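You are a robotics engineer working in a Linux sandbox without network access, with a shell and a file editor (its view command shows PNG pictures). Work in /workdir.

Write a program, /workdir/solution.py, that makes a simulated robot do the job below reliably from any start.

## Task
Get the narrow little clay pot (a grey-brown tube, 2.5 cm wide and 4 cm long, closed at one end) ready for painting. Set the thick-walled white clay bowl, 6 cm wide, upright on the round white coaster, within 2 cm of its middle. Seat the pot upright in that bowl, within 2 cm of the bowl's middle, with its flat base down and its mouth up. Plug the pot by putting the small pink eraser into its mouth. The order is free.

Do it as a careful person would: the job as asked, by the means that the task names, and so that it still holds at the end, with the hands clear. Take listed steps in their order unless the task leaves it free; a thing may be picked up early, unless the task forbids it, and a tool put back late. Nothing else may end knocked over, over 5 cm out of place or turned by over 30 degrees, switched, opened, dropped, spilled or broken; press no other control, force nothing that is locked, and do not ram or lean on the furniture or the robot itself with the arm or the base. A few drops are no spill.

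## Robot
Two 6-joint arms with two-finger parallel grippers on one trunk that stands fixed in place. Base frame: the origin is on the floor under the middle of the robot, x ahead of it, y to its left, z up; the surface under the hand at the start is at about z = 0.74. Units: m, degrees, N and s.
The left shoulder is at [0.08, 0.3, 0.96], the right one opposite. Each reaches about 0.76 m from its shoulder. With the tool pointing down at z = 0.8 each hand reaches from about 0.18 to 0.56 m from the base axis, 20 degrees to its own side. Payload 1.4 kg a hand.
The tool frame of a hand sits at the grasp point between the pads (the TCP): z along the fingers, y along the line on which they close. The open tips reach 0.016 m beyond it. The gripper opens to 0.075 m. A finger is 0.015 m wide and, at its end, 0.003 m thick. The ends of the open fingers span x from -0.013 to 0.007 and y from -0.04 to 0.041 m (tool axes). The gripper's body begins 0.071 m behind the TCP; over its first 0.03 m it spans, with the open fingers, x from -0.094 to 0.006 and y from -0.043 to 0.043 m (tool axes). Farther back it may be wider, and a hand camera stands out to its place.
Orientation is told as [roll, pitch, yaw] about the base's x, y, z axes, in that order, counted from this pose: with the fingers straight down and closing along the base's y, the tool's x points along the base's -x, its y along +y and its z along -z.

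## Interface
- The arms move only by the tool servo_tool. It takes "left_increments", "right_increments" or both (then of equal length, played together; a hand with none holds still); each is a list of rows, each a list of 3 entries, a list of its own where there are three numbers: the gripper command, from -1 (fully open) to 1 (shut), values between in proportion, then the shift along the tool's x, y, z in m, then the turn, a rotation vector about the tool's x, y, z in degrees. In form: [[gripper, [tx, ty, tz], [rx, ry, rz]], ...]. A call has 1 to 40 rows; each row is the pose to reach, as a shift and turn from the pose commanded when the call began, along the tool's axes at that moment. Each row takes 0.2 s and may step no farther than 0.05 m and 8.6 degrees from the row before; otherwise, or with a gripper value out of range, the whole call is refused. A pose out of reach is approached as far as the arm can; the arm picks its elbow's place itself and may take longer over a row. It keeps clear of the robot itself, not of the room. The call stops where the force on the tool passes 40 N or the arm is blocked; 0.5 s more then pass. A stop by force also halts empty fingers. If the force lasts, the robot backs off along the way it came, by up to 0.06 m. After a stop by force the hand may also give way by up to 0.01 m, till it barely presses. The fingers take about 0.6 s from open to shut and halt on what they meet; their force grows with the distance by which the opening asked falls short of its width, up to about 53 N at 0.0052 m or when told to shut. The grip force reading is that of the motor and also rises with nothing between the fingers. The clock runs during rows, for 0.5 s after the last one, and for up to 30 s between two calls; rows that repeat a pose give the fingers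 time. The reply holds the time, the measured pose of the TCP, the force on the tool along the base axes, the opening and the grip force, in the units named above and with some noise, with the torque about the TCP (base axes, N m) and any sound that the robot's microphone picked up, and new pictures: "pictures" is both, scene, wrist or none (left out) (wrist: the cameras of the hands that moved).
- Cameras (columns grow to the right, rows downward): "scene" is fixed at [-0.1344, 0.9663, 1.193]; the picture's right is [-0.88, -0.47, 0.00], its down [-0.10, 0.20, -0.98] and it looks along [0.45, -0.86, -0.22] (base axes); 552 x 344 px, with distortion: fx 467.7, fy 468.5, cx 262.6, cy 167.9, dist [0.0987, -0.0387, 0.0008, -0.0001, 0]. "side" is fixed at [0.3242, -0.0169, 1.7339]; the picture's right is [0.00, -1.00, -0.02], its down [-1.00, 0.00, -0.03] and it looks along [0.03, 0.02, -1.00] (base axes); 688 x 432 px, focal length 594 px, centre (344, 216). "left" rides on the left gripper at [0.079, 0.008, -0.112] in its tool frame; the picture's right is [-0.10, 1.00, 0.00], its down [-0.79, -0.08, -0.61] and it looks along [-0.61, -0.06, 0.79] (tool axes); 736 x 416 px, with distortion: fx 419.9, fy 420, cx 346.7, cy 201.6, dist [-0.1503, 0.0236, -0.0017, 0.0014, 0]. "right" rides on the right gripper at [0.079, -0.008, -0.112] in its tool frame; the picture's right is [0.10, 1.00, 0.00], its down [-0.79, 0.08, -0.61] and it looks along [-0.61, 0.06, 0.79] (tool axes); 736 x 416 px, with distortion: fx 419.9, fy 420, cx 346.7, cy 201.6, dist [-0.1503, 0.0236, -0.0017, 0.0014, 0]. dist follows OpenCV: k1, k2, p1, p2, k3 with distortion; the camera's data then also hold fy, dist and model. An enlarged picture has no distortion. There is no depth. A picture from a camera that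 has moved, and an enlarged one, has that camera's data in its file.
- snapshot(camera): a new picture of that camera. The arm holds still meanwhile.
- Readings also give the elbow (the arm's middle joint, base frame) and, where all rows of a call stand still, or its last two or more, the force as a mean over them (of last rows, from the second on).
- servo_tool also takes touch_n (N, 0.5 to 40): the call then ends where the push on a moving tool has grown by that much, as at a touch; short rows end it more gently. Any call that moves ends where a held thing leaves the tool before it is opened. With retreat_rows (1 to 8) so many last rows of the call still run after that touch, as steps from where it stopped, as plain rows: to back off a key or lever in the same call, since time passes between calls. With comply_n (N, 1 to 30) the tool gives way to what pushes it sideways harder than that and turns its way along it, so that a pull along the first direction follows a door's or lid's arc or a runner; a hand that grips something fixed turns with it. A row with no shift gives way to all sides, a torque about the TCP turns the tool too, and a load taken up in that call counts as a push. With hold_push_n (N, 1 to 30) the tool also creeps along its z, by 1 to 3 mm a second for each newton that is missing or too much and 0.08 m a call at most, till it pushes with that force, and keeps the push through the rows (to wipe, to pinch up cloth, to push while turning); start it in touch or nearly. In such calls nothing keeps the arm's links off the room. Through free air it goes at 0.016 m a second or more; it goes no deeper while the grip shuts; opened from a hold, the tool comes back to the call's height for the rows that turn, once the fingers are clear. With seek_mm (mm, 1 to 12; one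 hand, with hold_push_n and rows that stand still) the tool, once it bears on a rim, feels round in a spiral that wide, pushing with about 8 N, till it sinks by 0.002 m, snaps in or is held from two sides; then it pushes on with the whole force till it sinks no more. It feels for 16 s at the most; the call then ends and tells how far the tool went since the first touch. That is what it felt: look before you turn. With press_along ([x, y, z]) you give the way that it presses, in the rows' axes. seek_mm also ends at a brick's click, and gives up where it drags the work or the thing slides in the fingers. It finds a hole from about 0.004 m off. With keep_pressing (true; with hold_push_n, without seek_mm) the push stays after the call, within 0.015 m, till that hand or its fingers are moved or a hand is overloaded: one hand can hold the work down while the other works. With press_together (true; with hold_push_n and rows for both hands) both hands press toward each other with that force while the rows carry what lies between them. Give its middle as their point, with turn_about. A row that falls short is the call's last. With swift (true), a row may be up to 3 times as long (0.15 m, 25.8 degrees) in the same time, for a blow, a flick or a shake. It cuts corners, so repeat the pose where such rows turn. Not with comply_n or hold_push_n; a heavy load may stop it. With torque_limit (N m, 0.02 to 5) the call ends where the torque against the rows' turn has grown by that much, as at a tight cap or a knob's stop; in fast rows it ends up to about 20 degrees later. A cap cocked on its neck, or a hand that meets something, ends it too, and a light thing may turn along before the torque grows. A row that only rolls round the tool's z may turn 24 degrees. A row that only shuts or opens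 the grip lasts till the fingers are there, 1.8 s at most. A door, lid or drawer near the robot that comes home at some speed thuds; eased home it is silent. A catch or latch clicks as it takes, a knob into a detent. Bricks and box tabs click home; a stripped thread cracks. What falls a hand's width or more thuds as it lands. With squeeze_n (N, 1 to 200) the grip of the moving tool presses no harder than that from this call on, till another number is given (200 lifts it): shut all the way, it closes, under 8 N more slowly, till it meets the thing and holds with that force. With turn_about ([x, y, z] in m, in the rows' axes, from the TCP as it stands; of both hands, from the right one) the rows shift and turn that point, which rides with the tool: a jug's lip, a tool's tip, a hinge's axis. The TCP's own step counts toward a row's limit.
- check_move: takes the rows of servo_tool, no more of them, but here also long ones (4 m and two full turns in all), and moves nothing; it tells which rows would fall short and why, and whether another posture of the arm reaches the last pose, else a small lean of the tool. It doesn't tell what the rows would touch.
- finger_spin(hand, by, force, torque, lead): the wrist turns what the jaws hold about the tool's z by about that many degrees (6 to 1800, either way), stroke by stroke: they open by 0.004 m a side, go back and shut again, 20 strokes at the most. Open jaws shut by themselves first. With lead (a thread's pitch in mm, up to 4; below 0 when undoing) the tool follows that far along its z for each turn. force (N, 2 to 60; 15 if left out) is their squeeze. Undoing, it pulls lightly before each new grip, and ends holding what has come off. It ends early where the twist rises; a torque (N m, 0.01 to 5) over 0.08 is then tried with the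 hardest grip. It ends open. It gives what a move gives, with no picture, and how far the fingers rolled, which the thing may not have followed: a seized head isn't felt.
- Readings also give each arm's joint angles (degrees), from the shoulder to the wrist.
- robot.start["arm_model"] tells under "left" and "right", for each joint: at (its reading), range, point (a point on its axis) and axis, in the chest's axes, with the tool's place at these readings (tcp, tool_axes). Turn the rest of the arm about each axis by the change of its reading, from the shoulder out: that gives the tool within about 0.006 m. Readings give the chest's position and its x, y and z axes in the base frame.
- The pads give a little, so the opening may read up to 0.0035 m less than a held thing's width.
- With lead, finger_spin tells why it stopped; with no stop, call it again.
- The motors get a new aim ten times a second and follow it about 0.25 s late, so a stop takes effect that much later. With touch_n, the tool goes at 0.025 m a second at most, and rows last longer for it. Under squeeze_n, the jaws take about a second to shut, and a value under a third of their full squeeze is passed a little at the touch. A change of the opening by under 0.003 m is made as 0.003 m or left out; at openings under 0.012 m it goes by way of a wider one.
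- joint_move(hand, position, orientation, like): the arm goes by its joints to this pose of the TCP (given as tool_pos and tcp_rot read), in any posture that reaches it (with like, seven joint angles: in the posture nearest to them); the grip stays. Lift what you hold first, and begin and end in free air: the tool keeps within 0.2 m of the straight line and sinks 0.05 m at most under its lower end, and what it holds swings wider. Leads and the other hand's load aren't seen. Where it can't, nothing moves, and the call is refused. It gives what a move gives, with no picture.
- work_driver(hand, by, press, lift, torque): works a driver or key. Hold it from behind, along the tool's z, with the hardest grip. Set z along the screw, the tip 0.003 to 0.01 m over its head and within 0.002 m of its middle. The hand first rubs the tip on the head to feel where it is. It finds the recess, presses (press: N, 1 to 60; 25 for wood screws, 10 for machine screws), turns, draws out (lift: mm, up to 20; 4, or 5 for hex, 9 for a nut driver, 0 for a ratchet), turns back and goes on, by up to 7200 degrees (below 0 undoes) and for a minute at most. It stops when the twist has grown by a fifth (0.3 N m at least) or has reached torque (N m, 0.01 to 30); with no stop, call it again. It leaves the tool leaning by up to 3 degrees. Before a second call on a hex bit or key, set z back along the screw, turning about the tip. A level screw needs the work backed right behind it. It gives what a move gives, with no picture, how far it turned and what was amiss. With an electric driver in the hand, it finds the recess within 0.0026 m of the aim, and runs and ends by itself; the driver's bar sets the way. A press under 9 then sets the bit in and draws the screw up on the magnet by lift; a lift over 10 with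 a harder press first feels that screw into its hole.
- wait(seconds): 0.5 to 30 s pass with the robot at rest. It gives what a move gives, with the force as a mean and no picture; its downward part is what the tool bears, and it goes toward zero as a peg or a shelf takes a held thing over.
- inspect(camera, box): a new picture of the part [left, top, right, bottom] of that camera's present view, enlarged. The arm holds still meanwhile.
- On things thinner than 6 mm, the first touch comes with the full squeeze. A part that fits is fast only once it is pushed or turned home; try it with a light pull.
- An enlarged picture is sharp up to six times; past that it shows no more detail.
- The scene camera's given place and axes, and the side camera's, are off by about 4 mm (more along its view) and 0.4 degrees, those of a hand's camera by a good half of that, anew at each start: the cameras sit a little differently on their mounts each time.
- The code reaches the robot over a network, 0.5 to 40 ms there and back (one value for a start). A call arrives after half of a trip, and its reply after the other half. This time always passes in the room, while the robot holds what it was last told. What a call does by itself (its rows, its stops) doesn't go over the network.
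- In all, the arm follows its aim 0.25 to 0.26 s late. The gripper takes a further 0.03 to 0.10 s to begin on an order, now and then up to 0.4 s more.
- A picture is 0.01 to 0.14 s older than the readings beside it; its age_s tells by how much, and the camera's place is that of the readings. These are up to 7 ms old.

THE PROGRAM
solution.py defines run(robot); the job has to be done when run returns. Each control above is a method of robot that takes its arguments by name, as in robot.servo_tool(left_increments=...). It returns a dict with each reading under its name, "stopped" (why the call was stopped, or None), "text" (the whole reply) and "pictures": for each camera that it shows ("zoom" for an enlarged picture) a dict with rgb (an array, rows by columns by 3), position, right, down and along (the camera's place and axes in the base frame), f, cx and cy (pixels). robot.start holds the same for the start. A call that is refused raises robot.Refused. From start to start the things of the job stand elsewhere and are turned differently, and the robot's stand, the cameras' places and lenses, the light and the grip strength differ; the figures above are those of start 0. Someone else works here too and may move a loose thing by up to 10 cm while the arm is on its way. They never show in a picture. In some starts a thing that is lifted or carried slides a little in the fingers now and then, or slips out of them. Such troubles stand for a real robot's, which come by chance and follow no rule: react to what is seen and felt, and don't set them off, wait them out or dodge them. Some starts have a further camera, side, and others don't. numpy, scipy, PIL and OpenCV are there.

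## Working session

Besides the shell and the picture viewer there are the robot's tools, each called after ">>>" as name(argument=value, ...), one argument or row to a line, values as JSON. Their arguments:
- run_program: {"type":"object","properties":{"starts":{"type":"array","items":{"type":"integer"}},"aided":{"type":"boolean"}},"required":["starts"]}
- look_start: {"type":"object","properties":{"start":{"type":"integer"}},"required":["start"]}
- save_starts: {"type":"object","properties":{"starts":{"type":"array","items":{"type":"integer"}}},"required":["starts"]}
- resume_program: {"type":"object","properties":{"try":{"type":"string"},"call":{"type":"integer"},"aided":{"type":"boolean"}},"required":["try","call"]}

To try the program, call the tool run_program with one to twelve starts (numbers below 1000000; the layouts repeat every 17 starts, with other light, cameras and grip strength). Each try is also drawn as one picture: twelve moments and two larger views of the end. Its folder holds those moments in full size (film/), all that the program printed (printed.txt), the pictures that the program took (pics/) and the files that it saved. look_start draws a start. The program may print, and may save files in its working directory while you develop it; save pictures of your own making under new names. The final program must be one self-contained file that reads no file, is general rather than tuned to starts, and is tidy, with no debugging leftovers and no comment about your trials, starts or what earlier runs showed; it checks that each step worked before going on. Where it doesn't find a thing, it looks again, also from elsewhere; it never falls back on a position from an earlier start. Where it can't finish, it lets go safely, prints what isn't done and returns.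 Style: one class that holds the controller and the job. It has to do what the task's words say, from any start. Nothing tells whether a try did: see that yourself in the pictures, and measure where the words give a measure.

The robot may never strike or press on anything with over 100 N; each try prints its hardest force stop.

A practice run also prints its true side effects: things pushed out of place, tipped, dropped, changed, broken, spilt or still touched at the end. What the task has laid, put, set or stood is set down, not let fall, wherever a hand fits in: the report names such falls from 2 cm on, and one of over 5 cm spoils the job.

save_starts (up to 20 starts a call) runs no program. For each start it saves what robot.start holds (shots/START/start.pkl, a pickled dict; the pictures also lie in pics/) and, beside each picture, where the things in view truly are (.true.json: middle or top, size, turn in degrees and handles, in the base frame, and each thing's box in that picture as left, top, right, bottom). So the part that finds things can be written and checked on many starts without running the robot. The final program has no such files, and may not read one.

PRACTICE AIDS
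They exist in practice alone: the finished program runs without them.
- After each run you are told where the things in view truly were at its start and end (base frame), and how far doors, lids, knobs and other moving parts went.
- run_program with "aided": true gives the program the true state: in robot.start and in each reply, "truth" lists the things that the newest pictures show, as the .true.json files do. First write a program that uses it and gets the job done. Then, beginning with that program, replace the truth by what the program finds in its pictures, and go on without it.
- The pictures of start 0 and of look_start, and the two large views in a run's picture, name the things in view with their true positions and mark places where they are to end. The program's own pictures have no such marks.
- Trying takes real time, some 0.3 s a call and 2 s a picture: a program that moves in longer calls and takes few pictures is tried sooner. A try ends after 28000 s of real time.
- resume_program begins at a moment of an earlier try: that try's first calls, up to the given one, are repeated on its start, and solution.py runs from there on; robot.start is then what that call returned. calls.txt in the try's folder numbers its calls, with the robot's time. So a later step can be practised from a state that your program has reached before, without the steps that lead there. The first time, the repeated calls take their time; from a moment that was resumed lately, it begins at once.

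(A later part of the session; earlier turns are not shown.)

```bash
cd /workdir; wc -l src/*; cat src/a_base.py
```

```text
  501 src/a_base.py
  150 src/b_relief.py
  287 src/c_things.py
   73 src/d_head.py
  274 src/e_see.py
  263 src/f_move.py
  291 src/g_job.py
 1839 total
"""Set the clay bowl on the coaster, seat the clay pot in it and plug the pot with the eraser.

The hand cameras are located against the texture of the table, which also tells how far the
arms' readings are off. Stereo gives a relief of the table, and the four things, all bodies of
revolution, are measured by fitting their outlines to the pictures. Each carry is planned for
reach and clearance, watched by both hands and checked before the next one.
"""
from types import SimpleNamespace as Record

import cv2
import numpy as np
from scipy import ndimage
from scipy.interpolate import interp1d
from scipy.linalg import block_diag
from scipy.spatial import ConvexHull
from scipy.spatial.transform import Rotation, Slerp

HANDS = ("left", "right")
TABLE = 0.74
AREA = np.array([[0.28, -0.48], [0.84, 0.52]])  # corners of the mapped part of the table
CELL = 0.002
TALL = 0.19  # the height assumed for what cannot be seen
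UP = np.array([0.0, 0.0, 1.0])
DOWN = np.diag([-1.0, 1.0, -1.0])  # tool axes with the fingers straight down
FULL_OPENING = 0.075
STEP, DARK_INSIDE, DARK_LINE = range(3)  # kinds of edge
POTS = ("pot", "plugged pot")
LONG = POTS + ("eraser",)  # the things that can lie on their side

# Bodies of revolution, in mm as (radius, height above the base).
#   parts: convex pieces of the outside. A third is the plug, whose height varies: it only hides.
#   rings: further edges as (radius, height, outward normal, kind).
#   hollow: the inside, from its floor up.
#   roughness: how far the real thing departs from this.
POT_PARTS = [[(11.2, 0.0), (11.8, 0.9), (12.1, 35.0)],
             [(12.7, 35.0), (12.8, 36.5), (12.6, 38.6), (10.5, 40.0)]]
POT_RINGS = [(11.6, 34.4, (1, 0), DARK_LINE), (11.3, 0.1, (0, -1), STEP)]
SHAPES = {
    "coaster": Record(
        parts=[[(37.4, 0.0), (37.8, 2.0), (38.3, 5.2), (37.4, 7.0)]],
        rings=[(34.1, 6.9, (0, 1), DARK_LINE)],
        hollow=[(33.5, 6.5)], roughness=0.4),
    "bowl": Record(
        parts=[[(23.0, 0.0), (27.3, 3.7), (29.1, 9.2), (28.5, 14.0), (25.6, 17.7), (21.7, 19.8)]],
        rings=[(18.0, 17.6, (0, 1), DARK_INSIDE)],
        hollow=[(15.0, 10.7), (18.0, 17.6)], roughness=1.0),
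    "pot": Record(
        parts=POT_PARTS, rings=POT_RINGS + [(9.0, 39.2, (0, 1), DARK_INSIDE)],
        hollow=[(8.8, 4.0), (9.0, 39.2)], roughness=0.3),
    "plugged pot": Record(
        parts=POT_PARTS + [[(8.5, 40.0), (8.0, 42.0), (6.4, 46.0), (3.5, 48.0)]],
        rings=POT_RINGS + [(8.6, 39.4, (1, 0.5), STEP)], hollow=[], roughness=0.3),
    "eraser": Record(
        parts=[[(7.2, 0.0), (8.3, 2.3), (8.5, 10.1), (8.0, 17.7), (6.4, 21.9), (3.5, 24.2)]],
        rings=[], hollow=[], roughness=0.3),
}

# One finger in the tool's axes, as (x, distance outward from its gripping face, z).
FINGER_PARTS = [
    [(0.007, 0, 0.015), (0.007, 0.002, 0.014), (-0.004, 0, 0.0165), (-0.004, 0.002, 0.016),
     (-0.022, 0, -0.004), (-0.020, 0.005, -0.005), (0.007, 0, -0.018), (0.007, 0.008, -0.018)],
    [(-0.022, 0, -0.004), (-0.020, 0.005, -0.005), (0.007, 0, -0.018), (0.007, 0.008, -0.018),
     (0.008, 0.024, -0.052), (0.008, 0.024, -0.070), (0.008, 0, -0.070), (-0.050, 0, -0.044),
     (-0.050, 0.012, -0.050)],
    [(-0.050, 0, -0.044), (-0.050, 0.012, -0.050), (-0.094, 0, -0.062), (-0.094, 0.024, -0.064),
     (-0.094, 0.024, -0.072), (0.008, 0.024, -0.070), (0.008, 0, -0.070)]]
# Edges of a finger that its own camera sees against the table, in the same terms.
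FINGER_EDGES = [[(0.0070, 0.0087, -0.0180), (0.0070, 0.0030, 0.0090)],
                [(0.0050, 0.0, 0.0155), (-0.0033, 0.0, 0.0159)],
                [(-0.0076, 0.0, 0.0131), (-0.0216, 0.0, -0.0038)]]
# The rest of the hand as boxes (low corner, high corner): rail, motor with wrist, camera.
HAND_BOXES = [((-0.094, -0.045, -0.100), (0.008, 0.045, -0.064)),
              ((-0.080, -0.035, -0.200), (-0.010, 0.035, -0.100)),
              ((0.069, -0.024, -0.140), (0.103, 0.024, -0.104))]
CAMERA = np.array([0.079, 0.0, -0.112])
SIGHT = np.array([-0.44, 0.0, 0.898])  # the line of sight that passes clear of the finger tips
PAD_MIDDLE = -0.001

SUPPORTS = {"eraser": "pot", "bowl": "coaster", "plugged pot": "bowl"}
ENTRY = {None: 0.0, "coaster": 0.001, "bowl": 0.009, "pot": 0.009}  # how far a thing sinks into its support
AIM = {None: 0.01, "coaster": 0.003, "bowl": 0.0015, "pot": 0.0008}  # how well it is centred over it
LEAST_ENTRY = 0.0055  # of the eraser into the pot, before it is let go
FLUSH = 0.051  # the top of the eraser over the pot's base, once it is well in
PINK = 0.15
FOUND = {"coaster": 0.35, "bowl": 0.35, "pot": 0.4, "plugged pot": 0.4, "eraser": 0.5}  # share of edges
# Where the pads take a thing: (height on its axis, depth along the fingers). The first is for seating it.
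POT_GRASPS = [(0.029, 0.009), (0.029, 0.013), (0.020, 0.009), (0.020, 0.013), (0.011, 0.009)]
GRASPS = {"bowl": [(0.0145, 0.009)], "pot": POT_GRASPS, "plugged pot": POT_GRASPS,
          "eraser": [(0.0195, 0.009), (0.017, 0.012), (0.011, 0.012)]}
LEANS = np.radians(np.arange(-135, 136, 5))
SPINS = np.radians(np.arange(0, 360, 10))
HOVER = 0.045
SQUEEZE = 12
PLAY = np.radians([0.08, 0.7, 0.35, 0.22, 0.15, 0.2])  # how far friction lets each joint trail its aim
JITTER = np.radians([0.06, 0.15, 0.2, 0.15, 0.15, 0.15])  # scatter of a joint that is moved
STILL = np.radians(0.05)  # a joint's move that is too small to try
CARE = np.array([1, 1, 0.5, 0.035, 0.035, 0.008])  # weights of the tool's shift and turn in fine moves
JOINT_CHOICES = np.array(list(np.ndindex(*[2] * 6)))

# Poses of the left hand, and mirrored of the right one, for a survey: x, y, z, yaw, pitch.
TOUR = [(0.43, 0.29, 0.99, 0, 7), (0.34, 0.30, 0.98, 0, 0), (0.34, 0.225, 0.98, -8, 0),
        (0.35, 0.15, 0.98, -20, 0), (0.43, 0.14, 0.99, -20, 7), (0.43, 0.215, 0.99, -10, 7),
        (0.515, 0.135, 1.0, -15, 24), (0.52, 0.205, 1.0, -8, 21), (0.52, 0.275, 1.0, 0, 20)]
TOUR_SHIFTS = [(0.0, 0.0, 0.0), (0.01, 0.07, 0.0), (-0.04, -0.015, 0.02)]  # for looking from elsewhere
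SURVEY_PASSES = [(0.002, 0.06), (0.002, 0.016), (0.001, 0.004)]
CLOSE_PASSES = [(0.002, 0.024), (0.0012, 0.008), (0.0007, 0.003)]
MOST_CARRIES = 24
MOST_TROUBLES = 10


# ---------------------------------------------------------------- geometry

def unit(v):
    return v / np.maximum(np.linalg.norm(v, axis=-1, keepdims=True), 1e-12)


def skew(v):
    """Matrices of the cross product with v."""
    upper = np.zeros(np.shape(v) + (3,))
    upper[..., 0, 1], upper[..., 0, 2], upper[..., 1, 2] = -v[..., 2], v[..., 1], -v[..., 0]
    return upper - np.swapaxes(upper, -1, -2)


def turn(axis, angle):
    """Rotation matrices about unit axes, in radians."""
    cross = skew(np.asarray(axis, float))
    angle = np.asarray(angle, float)[..., None, None]
    return np.eye(3) + np.sin(angle) * cross + (1 - np.cos(angle)) * (cross @ cross)


def turn_by(vector):
    return turn(unit(vector), np.linalg.norm(vector, axis=-1))


def rotation_vector(matrix):
    return Rotation.from_matrix(matrix).as_rotvec()


def apply(matrices, vectors):
    return np.einsum("...ij,...j->...i", matrices, vectors)


def angle_about(axis, start, end):
    return np.arctan2(np.cross(start, end) @ axis,
                      (start * end).sum(-1) - (start @ axis) * (end @ axis))


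def frame(axis):
    """Axes whose z is the given one; for a level axis their x points up."""
    first = UP if abs(axis[2]) < 0.7 else np.array([1.0, 0.0, 0.0])
    x = unit(first - axis * (first @ axis))
    return np.array([x, np.cross(axis, x), axis]).T


def turn_onto(start, end):
    """The least rotation that takes one direction to another."""
    return turn(unit(np.cross(start, end)), np.arccos(np.clip(start @ end, -1, 1)))


def degrees_between(a, b):
    return np.degrees(np.arccos(np.clip((a * b).sum(-1), -1, 1)))


def tool_axes(yaw, pitch):
    """Tool axes for fingers that lean forward by pitch toward the bearing yaw, in degrees."""
    return turn(UP, np.radians(yaw)) @ turn([0, 1, 0], -np.radians(pitch)) @ DOWN


def read_tool(reading, hand):
    angles = Rotation.from_euler("xyz", reading[hand + "_tcp_rot"], degrees=True)
    return np.array(reading[hand + "_tool_pos"]), angles.as_matrix() @ DOWN


def finger_points(points, side, opening):
    return (np.asarray(points) + [0, opening / 2, 0]) * [1, side, 1]


def box_corners(low, high):
    return np.array(np.meshgrid(*zip(low, high))).reshape(3, -1).T


def hand_parts(opening):
    """Convex pieces of the hand, each as its corners in the tool's axes."""
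    fingers = [finger_points(part, side, opening) for side in (-1, 1) for part in FINGER_PARTS]
    return fingers + [box_corners(*box) for box in HAND_BOXES]


def hand_points(opening):
    """Points all over the hand, and how much farther than the finger tips each is to keep off."""
    points = []
    for corners in hand_parts(opening):
        share = np.linspace(0, 1, 21)[:, None, None, None]
        lines = (share * corners[:, None] + (1 - share) * corners).reshape(-1, 3)
        spacing = 0.005 if corners[:, 2].max() > 0 else 0.018
        points += [corners, lines[np.unique(np.round(lines / spacing), axis=0, return_index=True)[1]]]
    points = np.vstack(points)
    return points, np.clip(0.08 * (np.linalg.norm(points * [1, 0, 1], axis=1) - 0.025), 0, 0.009)


def blocked(parts, eyes, points, margin):
    """Which lines from eyes to points pass within a margin of one of the convex parts."""
    hit = False
    for planes in parts:
        start = points @ planes[:, :3].T + planes[:, 3] - margin
        rate = (eyes - points) @ planes[:, :3].T
        crossing = -start / np.where(rate == 0, 1e-12, rate)
        hit = hit | (np.where(rate < 0, crossing, 0).max(-1) < np.where(rate < 0, 1, crossing).min(-1))
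    return hit


def faces(corners):
    return ConvexHull(corners).equations


# ---------------------------------------------------------------- arms

def make_arm(start, hand):
    """The six real joints of an arm, as they stand at the start."""
    model = start["arm_model"][hand]
    chest, chest_axes = np.array(start["chest position"]), np.array(start["chest axes"])
    real = np.ptp(model["range"], axis=1) > 0
    arm = Record(real=real, at=np.radians(model["at"])[real], limits=np.radians(model["range"])[real],
                 points=np.array(model["point"])[real] @ chest_axes + chest,
                 axes=unit(np.array(model["axis"])[real] @ chest_axes),
                 p=np.array(model["tcp"]) @ chest_axes + chest,
                 R=Rotation.from_matrix((model["tool_axes"] @ chest_axes).T).as_matrix())
    arm.aim, arm.bias, arm.play = inverse(arm, *read_tool(start, hand))[0], np.zeros(6), PLAY
    return arm


def forward(arm, q):
    """Tool place, tool axes, joint points and joint axes for joint angles q."""
    R, shift = np.broadcast_to(np.eye(3), q.shape[:-1] + (3, 3)), np.zeros(3)
    points, axes = [], []
    for i in range(6):
        points.append(R @ arm.points[i] + shift)
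        axes.append(R @ arm.axes[i])
        R = R @ turn(arm.axes[i], q[..., i] - arm.at[i])
        shift = points[-1] - R @ arm.points[i]
    return R @ arm.p + shift, R @ arm.R, np.stack(points, -2), np.stack(axes, -2)


def inverse(arm, p, R):
    """Joint angles (elbow up) for tool poses, and the degrees left to the nearest limit."""
    base, shoulder, elbow, pitch_joint, swing_joint, roll_joint = arm.points
    yaw_axis, pitch_axis, _, _, swing_axis, roll_axis = arm.axes
    wrist = roll_joint + roll_axis * ((swing_joint - roll_joint) @ roll_axis)
    R = R @ arm.R.T
    aim = p + R @ (wrist - arm.p) - base
    yaw = angle_about(yaw_axis, wrist - base, aim)
    R, aim = turn(yaw_axis, -yaw) @ R, apply(turn(yaw_axis, -yaw), aim) + base
    pitch = angle_about(pitch_axis, np.cross(pitch_axis, roll_axis),
                        np.cross(pitch_axis, R @ roll_axis))
    R = turn(pitch_axis, -pitch) @ R
    swing = angle_about(swing_axis, roll_axis, R @ roll_axis)
    roll = angle_about(roll_axis, swing_axis, turn(swing_axis, -swing) @ R @ swing_axis)
    span = aim + turn(pitch_axis, pitch) @ (pitch_joint - wrist) - shoulder
    upper, lower = elbow - shoulder, pitch_joint - elbow
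    a, b = np.linalg.norm(upper), np.linalg.norm(lower)
    cosine = ((span * span).sum(-1) - a * a - b * b) / (2 * a * b)
    bend = np.arccos(np.clip(cosine, -1, 1))
    fold = bend - angle_about(pitch_axis, upper, lower)
    lift = angle_about(pitch_axis, upper + turn(pitch_axis, fold) @ lower, span)
    q = arm.at + np.stack([yaw, lift, fold, pitch - lift - fold, swing, roll], -1)
    q = (q + np.pi) % (2 * np.pi) - np.pi
    room = np.minimum(q - arm.limits[:, 0], arm.limits[:, 1] - q).min(-1)
    return q, np.degrees(np.minimum(room, (bend - np.radians(18)) / 2))


def jacobian(arm, q):
    """The tool's shift and turn (rows) for a turn of each joint (columns)."""
    p, _, points, axes = forward(arm, q)
    return np.swapaxes(np.concatenate([np.cross(axes, p[..., None, :] - points), axes], -1), -1, -2)


def error_modes(arm, q):
    """Likely ways in which the true tool pose (shift, turn) departs from its reading at q.

    Each column is one standard deviation of a joint's offset, its sag or play under the
    hand's weight, or the seat of the tool or of the arm's base."""
    p, R, points, axes = forward(arm, q)
    joints = jacobian(arm, q)
    weight = p + R @ [-0.04, 0.0, -0.11]
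    lever = np.cross(axes, weight[..., None, :] - points)[..., None, :, 2]
    tool, base = np.zeros(joints.shape), np.zeros(joints.shape) + np.eye(6)
    tool[..., :3, :3] = tool[..., 3:, 3:] = R
    base[..., :3, 3:] = -skew(p - arm.points[0])
    return np.concatenate([
        joints * np.radians([0.3, 0.4, 0.5, 2.5, 2.5, 2.5]),
        joints * lever * np.radians([0.0, 1.5, 2.0, 7.0, 7.0, 0.0]),
        joints * np.tanh(lever / 0.01) * np.radians([0.0, 0.0, 0.0, 0.3, 0.3, 0.0]),
        tool * [0.002, 0.002, 0.002, 0.006, 0.006, 0.006],
        base * [0.002, 0.002, 0.003, 0.002, 0.002, 0.002]], -1)


def local_error(q, others):
    """Covariance of the part of the error that is shared by similar postures only."""
    near = np.exp(-((q[..., None, :] - others) ** 2).sum(-1) / (2 * 0.5 ** 2))
    return near[..., None] * np.repeat([0.0007, 0.004], 3) ** 2


# ---------------------------------------------------------------- pictures

def make_view(picture, opening=None):
    """A picture without distortion, as logarithms of its colours, with its camera."""
    rgb, f = picture["rgb"], picture["f"]
    centre = np.array([picture["cx"], picture["cy"]]) - 0.5
    valid = np.ones(rgb.shape[:2], np.uint8)
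    if np.any(picture.get("dist", 0)):
        rim = np.array(rgb.shape[1::-1]) // 14
        old = np.array([[f, 0, centre[0]], [0, picture.get("fy", f), centre[1]], [0, 0, 1]])
        centre = centre + rim
        new = np.array([[f, 0, centre[0]], [0, f, centre[1]], [0, 0, 1]])
        maps = cv2.initUndistortRectifyMap(old, np.array(picture["dist"], float), None, new,
                                           tuple(rgb.shape[1::-1] + 2 * rim), cv2.CV_32FC1)
        rgb = cv2.remap(rgb, *maps, cv2.INTER_CUBIC, borderMode=cv2.BORDER_REPLICATE)
        valid = cv2.remap(valid, *maps, cv2.INTER_NEAREST)
    axes = np.array([picture["right"], picture["down"], picture["along"]]).T
    return Record(rgb=rgb, valid=valid, free=valid, f=f, centre=centre, opening=opening,
                  p=np.array(picture["position"], float),
                  R=Rotation.from_matrix(axes).as_matrix())


def log_colours(rgb):
    return cv2.LUT(rgb, np.log(np.arange(256, dtype=np.float32) + 12))


def project(view, points):
    """Pixels and depths of points."""
    local = (points - view.p) @ view.R
    depth = np.maximum(local[..., 2], 1e-3)
    return view.f * local[..., :2] / depth[..., None] + view.centre, depth


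def plane_to_picture(view, origin, first, second):
    """Homography from the grid origin + column * first + row * second to the picture."""
    lens = np.array([[view.f, 0, view.centre[0]], [0, view.f, view.centre[1]], [0, 0, 1]])
    return lens @ view.R.T @ np.array([first, second, origin - view.p]).T


def warp(image, homography, size, smooth=True):
    kind = cv2.INTER_LINEAR if smooth else cv2.INTER_NEAREST
    return cv2.warpPerspective(image, homography, tuple(size), flags=kind | cv2.WARP_INVERSE_MAP)


def sample(image, pixels, smooth=True):
    flat = pixels.reshape(len(pixels), -1, 2).astype(np.float32)
    values = cv2.remap(image, flat, None, cv2.INTER_LINEAR if smooth else cv2.INTER_NEAREST)
    return values.reshape(pixels.shape[:-1] + image.shape[2:])


def mask_parts(view, parts, margin):
    """The picture's valid pixels, less those within a margin (m) of the given convex parts."""
    free = view.valid.copy()
    for corners in parts:
        pixels, depth = project(view, corners)
        if depth.min() > 0.004:
            hull = cv2.convexHull(np.int32(np.round(np.clip(pixels, -2e4, 2e4))))
            cv2.fillConvexPoly(free, hull, 0)
            cv2.polylines(free, [hull], True, 0, int(2 * margin * view.f / depth.max()) + 1)
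    return free


# ---------------------------------------------------------------- locating the cameras

def table_footprint(view, x, y):
    """The length of table that one pixel covers at the places (x, y)."""
    dx, dy, dz = x - view.p[0], y - view.p[1], TABLE - view.p[2]
    depth = dx * view.R[0, 2] + dy * view.R[1, 2] + dz * view.R[2, 2]
    return np.where(depth > 0, depth * np.sqrt(dx * dx + dy * dy + dz * dz) / (-dz * view.f), 1.0)


def table_cover(view, spacing, pitch, low=AREA[0], high=AREA[1]):
    """On a grid of this spacing, where the view shows the table sharply enough for that pitch."""
    x, y = (np.arange(a, b, spacing) for a, b in zip(low, high))
    grid = plane_to_picture(view, np.r_[low, TABLE], [0, spacing, 0], [spacing, 0, 0])
    seen = warp(view.free, grid, (len(y), len(x)), smooth=False) > 0
    return seen & (table_footprint(view, x[:, None], y) < 2.5 * pitch)


def flatten(view, pitch, low, high):
    """The fine texture of the table, as this view shows it, seen from straight above."""
    seen = table_cover(view, pitch, pitch, low, high).astype(np.float32)
    fine = plane_to_picture(view, np.r_[low - pitch / 4, TABLE], [0, pitch / 2, 0], [pitch / 2, 0, 0])
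    grey = warp(log_colours(cv2.cvtColor(view.rgb, cv2.COLOR_RGB2GRAY)), fine,
                2 * np.array(seen.shape[::-1]))
    grey = cv2.resize(grey, seen.shape[::-1], interpolation=cv2.INTER_AREA)
    seen = cv2.erode(seen, np.ones((3, 3)))

    def blur(image, sigma):
        total = cv2.GaussianBlur(seen, (0, 0), sigma)
        return cv2.GaussianBlur(image * seen, (0, 0), sigma) / (total + 1e-6)

    texture = blur(grey, 0.8) - blur(grey, 3.5)
    texture *= seen / np.sqrt(blur(texture * texture, 5) + 0.008 ** 2)
    return Record(texture=texture, seen=seen, pitch=pitch, low=low, view=view)


def peak_offset(w):
    """Where the top of a 3 x 3 window lies, between its pixels; None on a mere ridge."""
    mixed = (w[0, 0] + w[2, 2] - w[0, 2] - w[2, 0]) / 4
    down, across = w[0, 1] + w[2, 1] - 2 * w[1, 1], w[1, 0] + w[1, 2] - 2 * w[1, 1]
    if (down + across) / 2 + np.hypot((down - across) / 2, mixed) > -0.02:
        return None
    slope_down, slope_across = (w[2, 1] - w[0, 1]) / 2, (w[1, 2] - w[1, 0]) / 2
    step = [mixed * slope_across - across * slope_down, mixed * slope_down - down * slope_across]
    return np.clip(np.array(step) / (down * across - mixed * mixed), -1, 1)


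def match_table(a, b, reach):
    """Rays of two flattened views that meet on the table, or None if too few do."""
    half = 12
    both = cv2.erode(a.seen * b.seen, np.ones((2 * half + 1,) * 2), borderValue=0)
    if both.sum() < 600:
        return None
    corners = cv2.cornerMinEigenVal(a.texture, 2 * half - 3) * both
    tile = max(8, int(np.sqrt(both.sum() / 200)))
    padded, pairs = np.pad(b.texture, reach), []
    for top, left in np.unique(np.argwhere(corners[::2, ::2] > 1e-3) * 2 // tile, axis=0) * tile:
        window = corners[top:top + tile, left:left + tile]
        row, col = np.add(np.unravel_index(window.argmax(), window.shape), (top, left))
        patch = a.texture[row - half:row + half + 1, col - half:col + half + 1]
        around = padded[row - half:row + half + 1 + 2 * reach, col - half:col + half + 1 + 2 * reach]
        score = cv2.matchTemplate(around, patch, cv2.TM_CCOEFF_NORMED)
        i, j = np.unravel_index(score.argmax(), score.shape)
        if score[i, j] > 0.5 and 0 < min(i, j) and max(i, j) < 2 * reach:
            offset = peak_offset(score[i - 1:i + 2, j - 1:j + 2])
            if offset is not None:
                pairs.append([(row, col), offset + (row + i - reach, col + j - reach)])
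    if len(pairs) < 12:
        return None
    pairs = np.array(pairs)
    _, agree = cv2.findHomography(pairs[:, 0], pairs[:, 1], cv2.RANSAC, 1.2)
    if agree is None or agree.sum() < 12:
        return None
    places = np.insert(a.low + a.pitch * pairs[agree[:, 0] > 0], 2, TABLE, axis=2)
    return Record(rays=[(places[:, k] - flat.view.p) @ flat.view.R for k, flat in enumerate((a, b))],
                  pitch=a.pitch)


def table_hits(view, rays):
    """Where rays meet the table, and how that changes with the camera's shift and turn."""
    rays = rays @ view.R.T
    rays = rays * (TABLE - view.p[2]) / rays[:, 2:]
    along = np.tile(np.eye(3)[:2], (len(rays), 1, 1))
    along[:, :, 2] = -rays[:, :2] / rays[:, 2:]
    return view.p[:2] + rays[:, :2], np.concatenate([along, -along @ skew(rays)], 2)


def match_equations(a, b, match, slack):
    """Weighted linear equations in the twelve pose changes of two matched views."""
    (hits_a, change_a), (hits_b, change_b) = table_hits(a, match.rays[0]), table_hits(b, match.rays[1])
    gap, change = hits_a - hits_b, np.concatenate([change_a, -change_b], 2)
    change[:, :, [2, 8]] -= gap[:, :, None] / (a.p[2] + b.p[2] - 2 * TABLE)  # no gain by shrinking
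    misfit = np.linalg.norm(gap, axis=1) / (0.5 * match.pitch * slack)
    weight = 1 / (1.5 * match.pitch * np.sqrt(1 + misfit ** 2))
    return (change * weight[:, None, None]).reshape(-1, 12), (gap * weight[:, None]).ravel()


def match_misfit(a, b, match):
    gap = table_hits(a, match.rays[0])[0] - table_hits(b, match.rays[1])[0]
    return np.median(np.linalg.norm(gap, axis=1))


def reading_error(view):
    """Shift and turn of the tool from its reading, and how the camera's pose changes them."""
    rotation = view.R @ view.read_R.T
    lever = rotation @ (view.tool[0] - view.read_p)
    change = np.eye(6)
    change[:3, 3:] = -skew(lever)
    return np.r_[view.p + lever - view.tool[0], rotation_vector(rotation)], change


def error_covariance(views):
    """Joint covariance of the reading errors at the views of one arm."""
    modes, q = np.concatenate([v.modes for v in views]), np.array([v.q for v in views])
    local = np.einsum("ijk,kl->ikjl", local_error(q, q), np.eye(6)).reshape(len(modes), -1)
    noise = np.tile(np.repeat([0.0003, 0.0015], 3), len(views))
    return modes @ modes.T + local + np.diag(noise ** 2)


def adjust_views(views, first, matches, slacks):
    """Move the cameras from the first on, so that rays meet and the arms' errors stay plausible."""
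    slots = np.arange(6 * len(views)).reshape(-1, 6)
    groups = [[i for i, v in enumerate(views) if v.hand == hand] for hand in HANDS]
    priors = [np.linalg.inv(error_covariance([views[i] for i in group])) for group in groups]
    for slack in slacks:
        normal, slope = np.zeros((slots.size, slots.size)), np.zeros(slots.size)
        for pair, match in matches.items():
            change, gap = match_equations(views[pair[0]], views[pair[1]], match, slack)
            k = slots[list(pair)].ravel()
            normal[np.ix_(k, k)] += change.T @ change
            slope[k] += change.T @ gap
        for group, prior in zip(groups, priors):
            errors, changes = zip(*(reading_error(views[i]) for i in group))
            change, k = block_diag(*changes), slots[group].ravel()
            normal[np.ix_(k, k)] += change.T @ prior @ change
            slope[k] += change.T @ prior @ np.concatenate(errors)
        steps = -np.linalg.solve(normal[6 * first:, 6 * first:], slope[6 * first:])
        for view, step in zip(views[first:], steps.reshape(-1, 6)):
            view.p, view.R = view.p + step[:3], turn_by(step[3:]) @ view.R
```

```bash
cd /workdir; cat src/d_head.py src/e_see.py
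```

```text
# ---------------------------------------------------------------- grips

def gaping(name):
    """The opening with which the fingers go round a thing."""
    return min(2 * radius_of(name) + 0.015, FULL_OPENING)


def nominal_grips(name):
    """Poses of a thing in the tool's axes, in arrays by grasp and by lean of the fingers."""
    heights, depths = np.array(GRASPS[name]).T[:, :, None, None]
    axis = np.stack([-np.sin(LEANS), 0 * LEANS, -np.cos(LEANS)], -1) + 0 * heights
    return Record(p=[PAD_MIDDLE, 0, 0] + depths * UP - heights * axis, axis=axis)


def tool_poses(grip, pose):
    """For each spin about the thing's axis, the tool's pose that has the thing at a pose."""
    across = unit([0, 1, 0] - grip.axis * grip.axis[..., 1:2])
    back = np.stack([np.cross(across, grip.axis), across, grip.axis], -2)
    R = frame(pose.axis) @ turn(UP, SPINS) @ back[..., None, :, :]
    return pose.p - apply(R, grip.p[..., None, :]), R


def in_tool(pose, p, R):
    return make_pose((pose.p - p) @ R, pose.axis @ R)


def in_base(grip, p, R):
    return make_pose(p + R @ grip.p, R @ grip.axis)


def is_upright(pose, degrees=25):
    return degrees_between(pose.axis, UP) < degrees


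def is_standing(pose):
    return abs(pose.p[2] - TABLE) < 0.004 and is_upright(pose, 8)


def apart(a, b):
    return np.linalg.norm((a - b)[:2])


def require(condition, trouble):
    if not condition:
        raise RuntimeError(trouble)


class PotJob:
    """The controller of both arms, and the job. A step that goes wrong raises RuntimeError."""

    def __init__(self, robot):
        self.robot = robot
        self.reading = robot.start
        self.arms = {hand: make_arm(robot.start, hand) for hand in HANDS}
        self.views, self.errors = [], {}
        self.seat_fits = {hand: [] for hand in HANDS}
        self.seats = {hand: np.zeros(3) for hand in HANDS}  # fingers, from where the camera expects them
        self.grips = {hand: -1.0 for hand in HANDS}
        self.clutter = np.full(cell_centres().shape[:2], TALL)  # relief without the job's things
        self.spots, self.shunned = [], []  # places on the table for setting things down, and failed ones
        self.things = {}  # name: pose, for the things that stand or lie somewhere
        self.last_seen = {}
        self.held = None
        self.pot = "pot"  # or "plugged pot"
        self.pressed = False  # whether the eraser was pushed into the pot
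        self.level_offset = np.zeros(3)  # from the bowl's middle to where its floor is level
        self.allowed_tilt = 4.0  # of the pot in the bowl; it grows with each try

    @staticmethod
    def other(hand):
        return HANDS[hand == "left"]

    # ------------------------------------------------------------ where the hands truly are

    def joints(self, hand):
        return inverse(self.arms[hand], *read_tool(self.reading, hand))[0]

    def opening(self, hand):
        return self.reading[hand + "_grip_width"]

    def error_at(self, hand, q):
        """The shift and turn from read to true tool pose that the pictures predict at q."""
        learnt = self.errors.get(hand)
        if learnt is None:
            return np.zeros(q.shape[:-1] + (6,))
        local = (local_error(q, learnt.q) * learnt.weights).sum(-2)
        return error_modes(self.arms[hand], q) @ learnt.modes + local

    def learn_errors(self):
        for hand in HANDS:
            views = [view for view in self.views if view.hand == hand]
            errors = np.concatenate([reading_error(view)[0] for view in views])
            weights = np.linalg.solve(error_covariance(views), errors)
            self.errors[hand] = Record(q=np.array([view.q for view in views]),
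                                       weights=weights.reshape(-1, 6),
                                       modes=np.concatenate([view.modes for view in views]).T @ weights)

    def error_of(self, hand, p, R):
        return self.error_at(hand, inverse(self.arms[hand], p, R)[0])

    def as_true(self, hand, p, R):
        """The true pose of the fingers when the tool is read at this pose."""
        error = self.error_of(hand, p, R)
        R = turn_by(error[..., 3:]) @ R
        return p + error[..., :3] + R @ self.seats[hand], R

    def as_read(self, hand, p, R):
        """What the readings will say when the fingers truly have this pose."""
        read = p, R
        for _ in range(3 if p.ndim == 1 else 1):
            error = self.error_of(hand, *read)
            read = p - error[..., :3] - R @ self.seats[hand], turn_by(-error[..., 3:]) @ R
        return read

    def tool(self, hand):
        return self.as_true(hand, *read_tool(self.reading, hand))

    def holds(self, hand):
        return self.held is not None and self.held.hand == hand

    def held_pose(self):
        return in_base(self.held.grip, *self.tool(self.held.hand))

    def hand_corners(self, hand):
        p, R = self.tool(hand)
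        return [p + part @ R.T for part in hand_parts(self.opening(hand))]

    # ------------------------------------------------------------ pictures

    def mask(self, view):
        """Note what the two hands, and a thing that they hold, hide in a view."""
        own, other = self.hand_corners(view.hand)[:-2], self.hand_corners(self.other(view.hand))
        held = [] if self.held is None else [hull_points(self.held.name, self.held_pose())]
        view.parts = [faces(corners) for corners in own + other]
        view.free = mask_parts(view, own + held, 0.0035) & mask_parts(view, other, 0.012)

    def new_view(self, picture, hand):
        """A hand camera's picture, placed as well as is known before matching it."""
        view = make_view(picture, self.opening(hand))
        view.hand, view.q, view.tool = hand, self.joints(hand), read_tool(self.reading, hand)
        if view.opening > FULL_OPENING - 0.003:
            seat, share = fit_fingers(view, *view.tool)
            if share > 0.65:
                self.seat_fits[hand].append(seat)
                self.seats[hand] = np.median(self.seat_fits[hand], axis=0)
        view.modes = error_modes(self.arms[hand], view.q)
        view.read_p, view.read_R, view.located = view.p, view.R, False
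        error = self.error_at(hand, view.q)
        view.R = turn_by(error[3:]) @ view.R
        view.p = view.tool[0] + error[:3] + turn_by(error[3:]) @ (view.p - view.tool[0])
        self.mask(view)
        return view

    def locate(self, new, passes):
        """Fix the poses of new views by the table, in passes of (pitch, reach), and keep them."""
        views, first, matches = self.views + new, len(self.views), {}
        for pitch, reach in passes:
            covers = np.array([table_cover(view, 0.008, pitch) for view in views])
            for j in range(first, len(views)):
                shared = (covers[:j] & covers[j]).sum((1, 2))
                order = [i for i in np.argsort(-shared) if shared[i] > 40]
                same = [i for i in order if views[i].hand == views[j].hand]
                for i in same[:4] + [i for i in order if i not in same][:2]:
                    cells = np.argwhere(covers[i] & covers[j])
                    low, high = AREA[0] + 0.008 * (cells.min(0) - 1), AREA[0] + 0.008 * (cells.max(0) + 1)
                    match = match_table(*(flatten(views[k], pitch, low, high) for k in (i, j)),
                                        int(reach / pitch))
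                    if match is not None:
                        matches[i, j] = match
            adjust_views(views, first, matches, (27, 9, 3, 1, 1) if reach > 0.01 else (4, 1, 1))
            matches = {(i, j): match for (i, j), match in matches.items()
                       if match_misfit(views[i], views[j], match) < 1.5 * match.pitch}
        for j, view in enumerate(new, first):
            view.located = sum(len(match.rays[0]) for pair, match in matches.items() if j in pair) >= 30
        self.views += [view for view in new if view.located or not first]
        self.learn_errors()

    def enlarge(self, view, picture, target):
        """The part of a camera's view around a place, enlarged; or the view, if it is that close."""
        pixel, depth = project(view, target)
        size = np.array(picture["rgb"].shape[1::-1])
        half = size / 2 * np.clip(0.1 * view.f / depth / size[1], 1 / 6, 1)
        if half[1] > 0.3 * size[1]:
            return view
        centre = np.clip(pixel - view.centre + (picture["cx"], picture["cy"]), half, size - half)
        box = np.r_[centre - half, centre + half].astype(int).tolist()
        return make_view(self.robot.inspect(camera=view.hand, box=box)["pictures"]["zoom"])

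    def look(self, hands, target):
        """Close views of a place by the cameras of these hands, with the cameras' true poses."""
        self.note(self.robot.wait(seconds=0.5))
        pictures = [self.robot.snapshot(camera=hand)["pictures"][hand] for hand in hands]
        views = [self.new_view(picture, hand) for picture, hand in zip(pictures, hands)]
        zooms = [self.enlarge(view, picture, target) for view, picture in zip(views, pictures)]
        for k, (picture, hand, zoom) in enumerate(zip(pictures, hands, zooms)):
            view = views[k]
            self.locate([view], CLOSE_PASSES)
            if not view.located:
                view = self.new_view(picture, hand)
            self.mask(view)
            views[k] = Record(**{**vars(view), "rgb": zoom.rgb, "valid": zoom.valid, "f": zoom.f,
                                 "centre": zoom.centre})
        return views

    # ------------------------------------------------------------ finding the things

    def relief(self, *without):
        """The heights of all that is on the table, but for the things named."""
        return np.maximum(self.clutter, self.relief_of_things(*without))

    def relief_of_things(self, *without):
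        return np.max([0 * self.clutter] + [heights_of(name, pose) for name, pose in self.things.items()
                                            if name not in without], axis=0)

    def tour(self, shift):
        """Views of the whole table, by both hands."""
        views = []
        for k, (*place, yaw, pitch) in enumerate(TOUR):
            goals = {hand: (np.add(place, shift) * [1, side, 1], tool_axes(side * yaw, pitch))
                     for hand, side in zip(HANDS, (1, -1))}
            for hand in HANDS:
                if k == 0:
                    self.travel(hand, *goals[hand])
                if not self.holds(hand):
                    self.grips[hand] = 1.0 if 0 < k < len(TOUR) - 1 else -1.0
            self.glide(goals, rests=4)
            for hand in HANDS:
                picture = self.note(self.robot.snapshot(camera=hand))["pictures"][hand]
                views.append(self.new_view(picture, hand))
        self.locate(views, SURVEY_PASSES)
        return views

    def survey(self):
        """Measure the relief of the table and find the things, from elsewhere if one is missing."""
        self.last_seen.update(self.things)
        for shift in TOUR_SHIFTS:
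            views = self.tour(shift)
            typical, greatest = measure_relief(views)
            self.clutter, self.spots = cautious(greatest), plain_spots(views, typical, 20)
            self.things = {}
            for name in ("bowl", "coaster", self.pot, "eraser"):
                if name in self.missing() and self.find(name, views, np.nan_to_num(typical)) and name in POTS:
                    self.check_plug(views)
            for name, pose in self.things.items():
                self.erase(name, pose)
            if not self.missing():
                return
        raise RuntimeError("could not find the " + " and the ".join(self.missing()))

    def missing(self):
        wanted = ["bowl", "coaster", self.pot] + ["eraser"] * (self.pot == "pot")
        return [name for name in wanted if name not in self.things and not (self.held and self.held.name == name)]

    def erase(self, name, pose):
        """Take a thing out of the clutter, with its blurred border but without its neighbours."""
        top = hull_points(name, pose)[:, 2].max() - TABLE
        near = footprint(name, pose, 0.012) & (self.clutter < top + 0.008)
        neighbours = widen(np.where(near, 0, self.clutter), 0.01) * ~footprint(name, pose, 0.002)
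        self.clutter = np.where(near, np.minimum(self.clutter, neighbours), self.clutter)

    def guesses(self, name, heights):
        """Poses in which a thing may be, each with a spread and with how unlikely it is."""
        flat, perched = loose(0.003, 0.001, 1.5, 10), loose(0.004, 0.002, 8, 10)
        guesses = [(self.last_seen[name], flat, 0.1)] if name in self.last_seen else []
        under = np.zeros(heights.shape)
        if name in LONG and "coaster" in self.things:
            under = heights_of("coaster", self.things["coaster"])
        for pose, cost in likely_poses(name, heights - under, 6):
            poses = [(pose, cost)]
            if name == "pot" or not is_upright(pose):
                poses.append((resting(name, middle(name, pose), -pose.axis), cost + 0.15 * is_upright(pose)))
            rise = look_up(under, middle(name, pose))
            guesses += [(make_pose(pose.p + rise * UP, pose.axis), flat, cost) for pose, cost in poses]
        if name == "bowl" and self.last_seen:
            stack = np.where(heights > 0.032, 0.012, heights - floor_of("coaster"))
            guesses += [(make_pose(pose.p + floor_of("coaster") * UP), flat, cost)
                        for pose, cost in likely_poses(name, stack, 3)]
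        if name == "coaster" and "bowl" in self.things:
            guesses += [(resting(name, self.things["bowl"].p + step), flat, 0.2)
                        for step in 0.008 * np.array([[0, 0, 0], [1, 0, 0], [-1, 0, 0], [0, 1, 0], [0, -1, 0]])]
        support = "bowl" if name in POTS else SUPPORTS.get(name)
        if name in LONG and support in self.things:
            seat = self.seat(support)
            if look_up(widen(heights, 0.01), seat.p) > seat.p[2] - TABLE + 0.018:
                guesses += [(seat, perched, 0.2)] + [(pose, perched, 0.25) for pose in tilted(seat, 22, 6)]
                guesses += [(make_pose(pose.p + 0.01 * UP - 0.4 * height_of(name) * pose.axis * [1, 1, 0],
                                       pose.axis), perched, 0.3)
                            for degrees in (50, 75) for pose in tilted(seat, degrees, 8)]
        return guesses

    def find(self, name, views, heights):
        """Look for a thing in the views of a survey; False if it is not seen."""
        best, best_value = None, 0.0
        for pose, spread, cost in self.guesses(name, heights):
            relief = np.where(footprint(name, pose, 0.008), np.minimum(self.relief_of_things(), heights), heights)
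            seeing = best_views(views, name, pose, relief, 6)
            fit = fit_thing(name, pose, seeing, spread, relief, 0.0006)
            if name in self.last_seen:
                cost += min(3 * max(apart(fit.pose.p, self.last_seen[name].p) - 0.13, 0), 0.2)
            if fit.share > FOUND[name] and fit.share - cost > best_value:
                if name != "eraser" or is_pink(seeing, middle(name, fit.pose)):
                    best, best_value = fit.pose, fit.share - cost
        if best is not None:
            self.things[name] = best
        return best is not None

    def levelled(self, name):
        """A thing's pose with the height and the tilt that its footing gives it, if it has one."""
        pose = self.things[name]
        axis = pose.axis * ([0, 0, 1] if abs(pose.axis[2]) > 0.7 else [1, 1, 0])
        level = resting(name, middle(name, pose), unit(axis))
        for rise in (0.0, floor_of("coaster")):
            if np.linalg.norm(level.p + rise * UP - pose.p) < 0.0032 and degrees_between(level.axis, pose.axis) < 7:
                return make_pose(level.p + rise * UP, level.axis)
        return pose

    def refit(self, name, views, spread, guesses=()):
        """Measure a thing that stands or lies somewhere anew; False if it is not where it was."""
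        if self.held is not None:
            held = faces(hull_points(self.held.name, self.held_pose()))
            views = [Record(**{**vars(view), "parts": view.parts + [held]}) for view in views]
        relief = self.relief(name)
        fit = max((fit_thing(name, pose, views, spread, relief) for pose in guesses or [self.levelled(name)]),
                  key=lambda fit: fit.share)
        if fit.share < FOUND[name] or fit.count < 15:
            return False
        self.things[name] = fit.pose
        return True

    def check_plug(self, views):
        """Note whether the eraser is well in the pot. If it stands high there, it stays a thing of its own."""
        self.things.pop("eraser", None)
        pot = self.things[self.pot]
        relief = np.where(footprint("pot", pot, 0.008), 0, self.relief())
        facing = mouth_views(pot, views, relief)
        if not facing or "eraser" not in self.last_seen or self.held and self.held.name == "eraser":
            return
        top = plug_top(pot, facing, relief)
        del self.things[self.pot]
        self.pot = "plugged pot" if top is not None and top < FLUSH + 0.006 * self.pressed else "pot"
        self.things[self.pot] = self.last_seen[self.pot] = pot
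        if top is not None and self.pot == "pot":
            self.things["eraser"] = make_pose(on_axis(pot, top - height_of("eraser")), pot.axis)
            if not self.refit("eraser", views, loose(0.001, 0.002, 4)):
                del self.things["eraser"]
```

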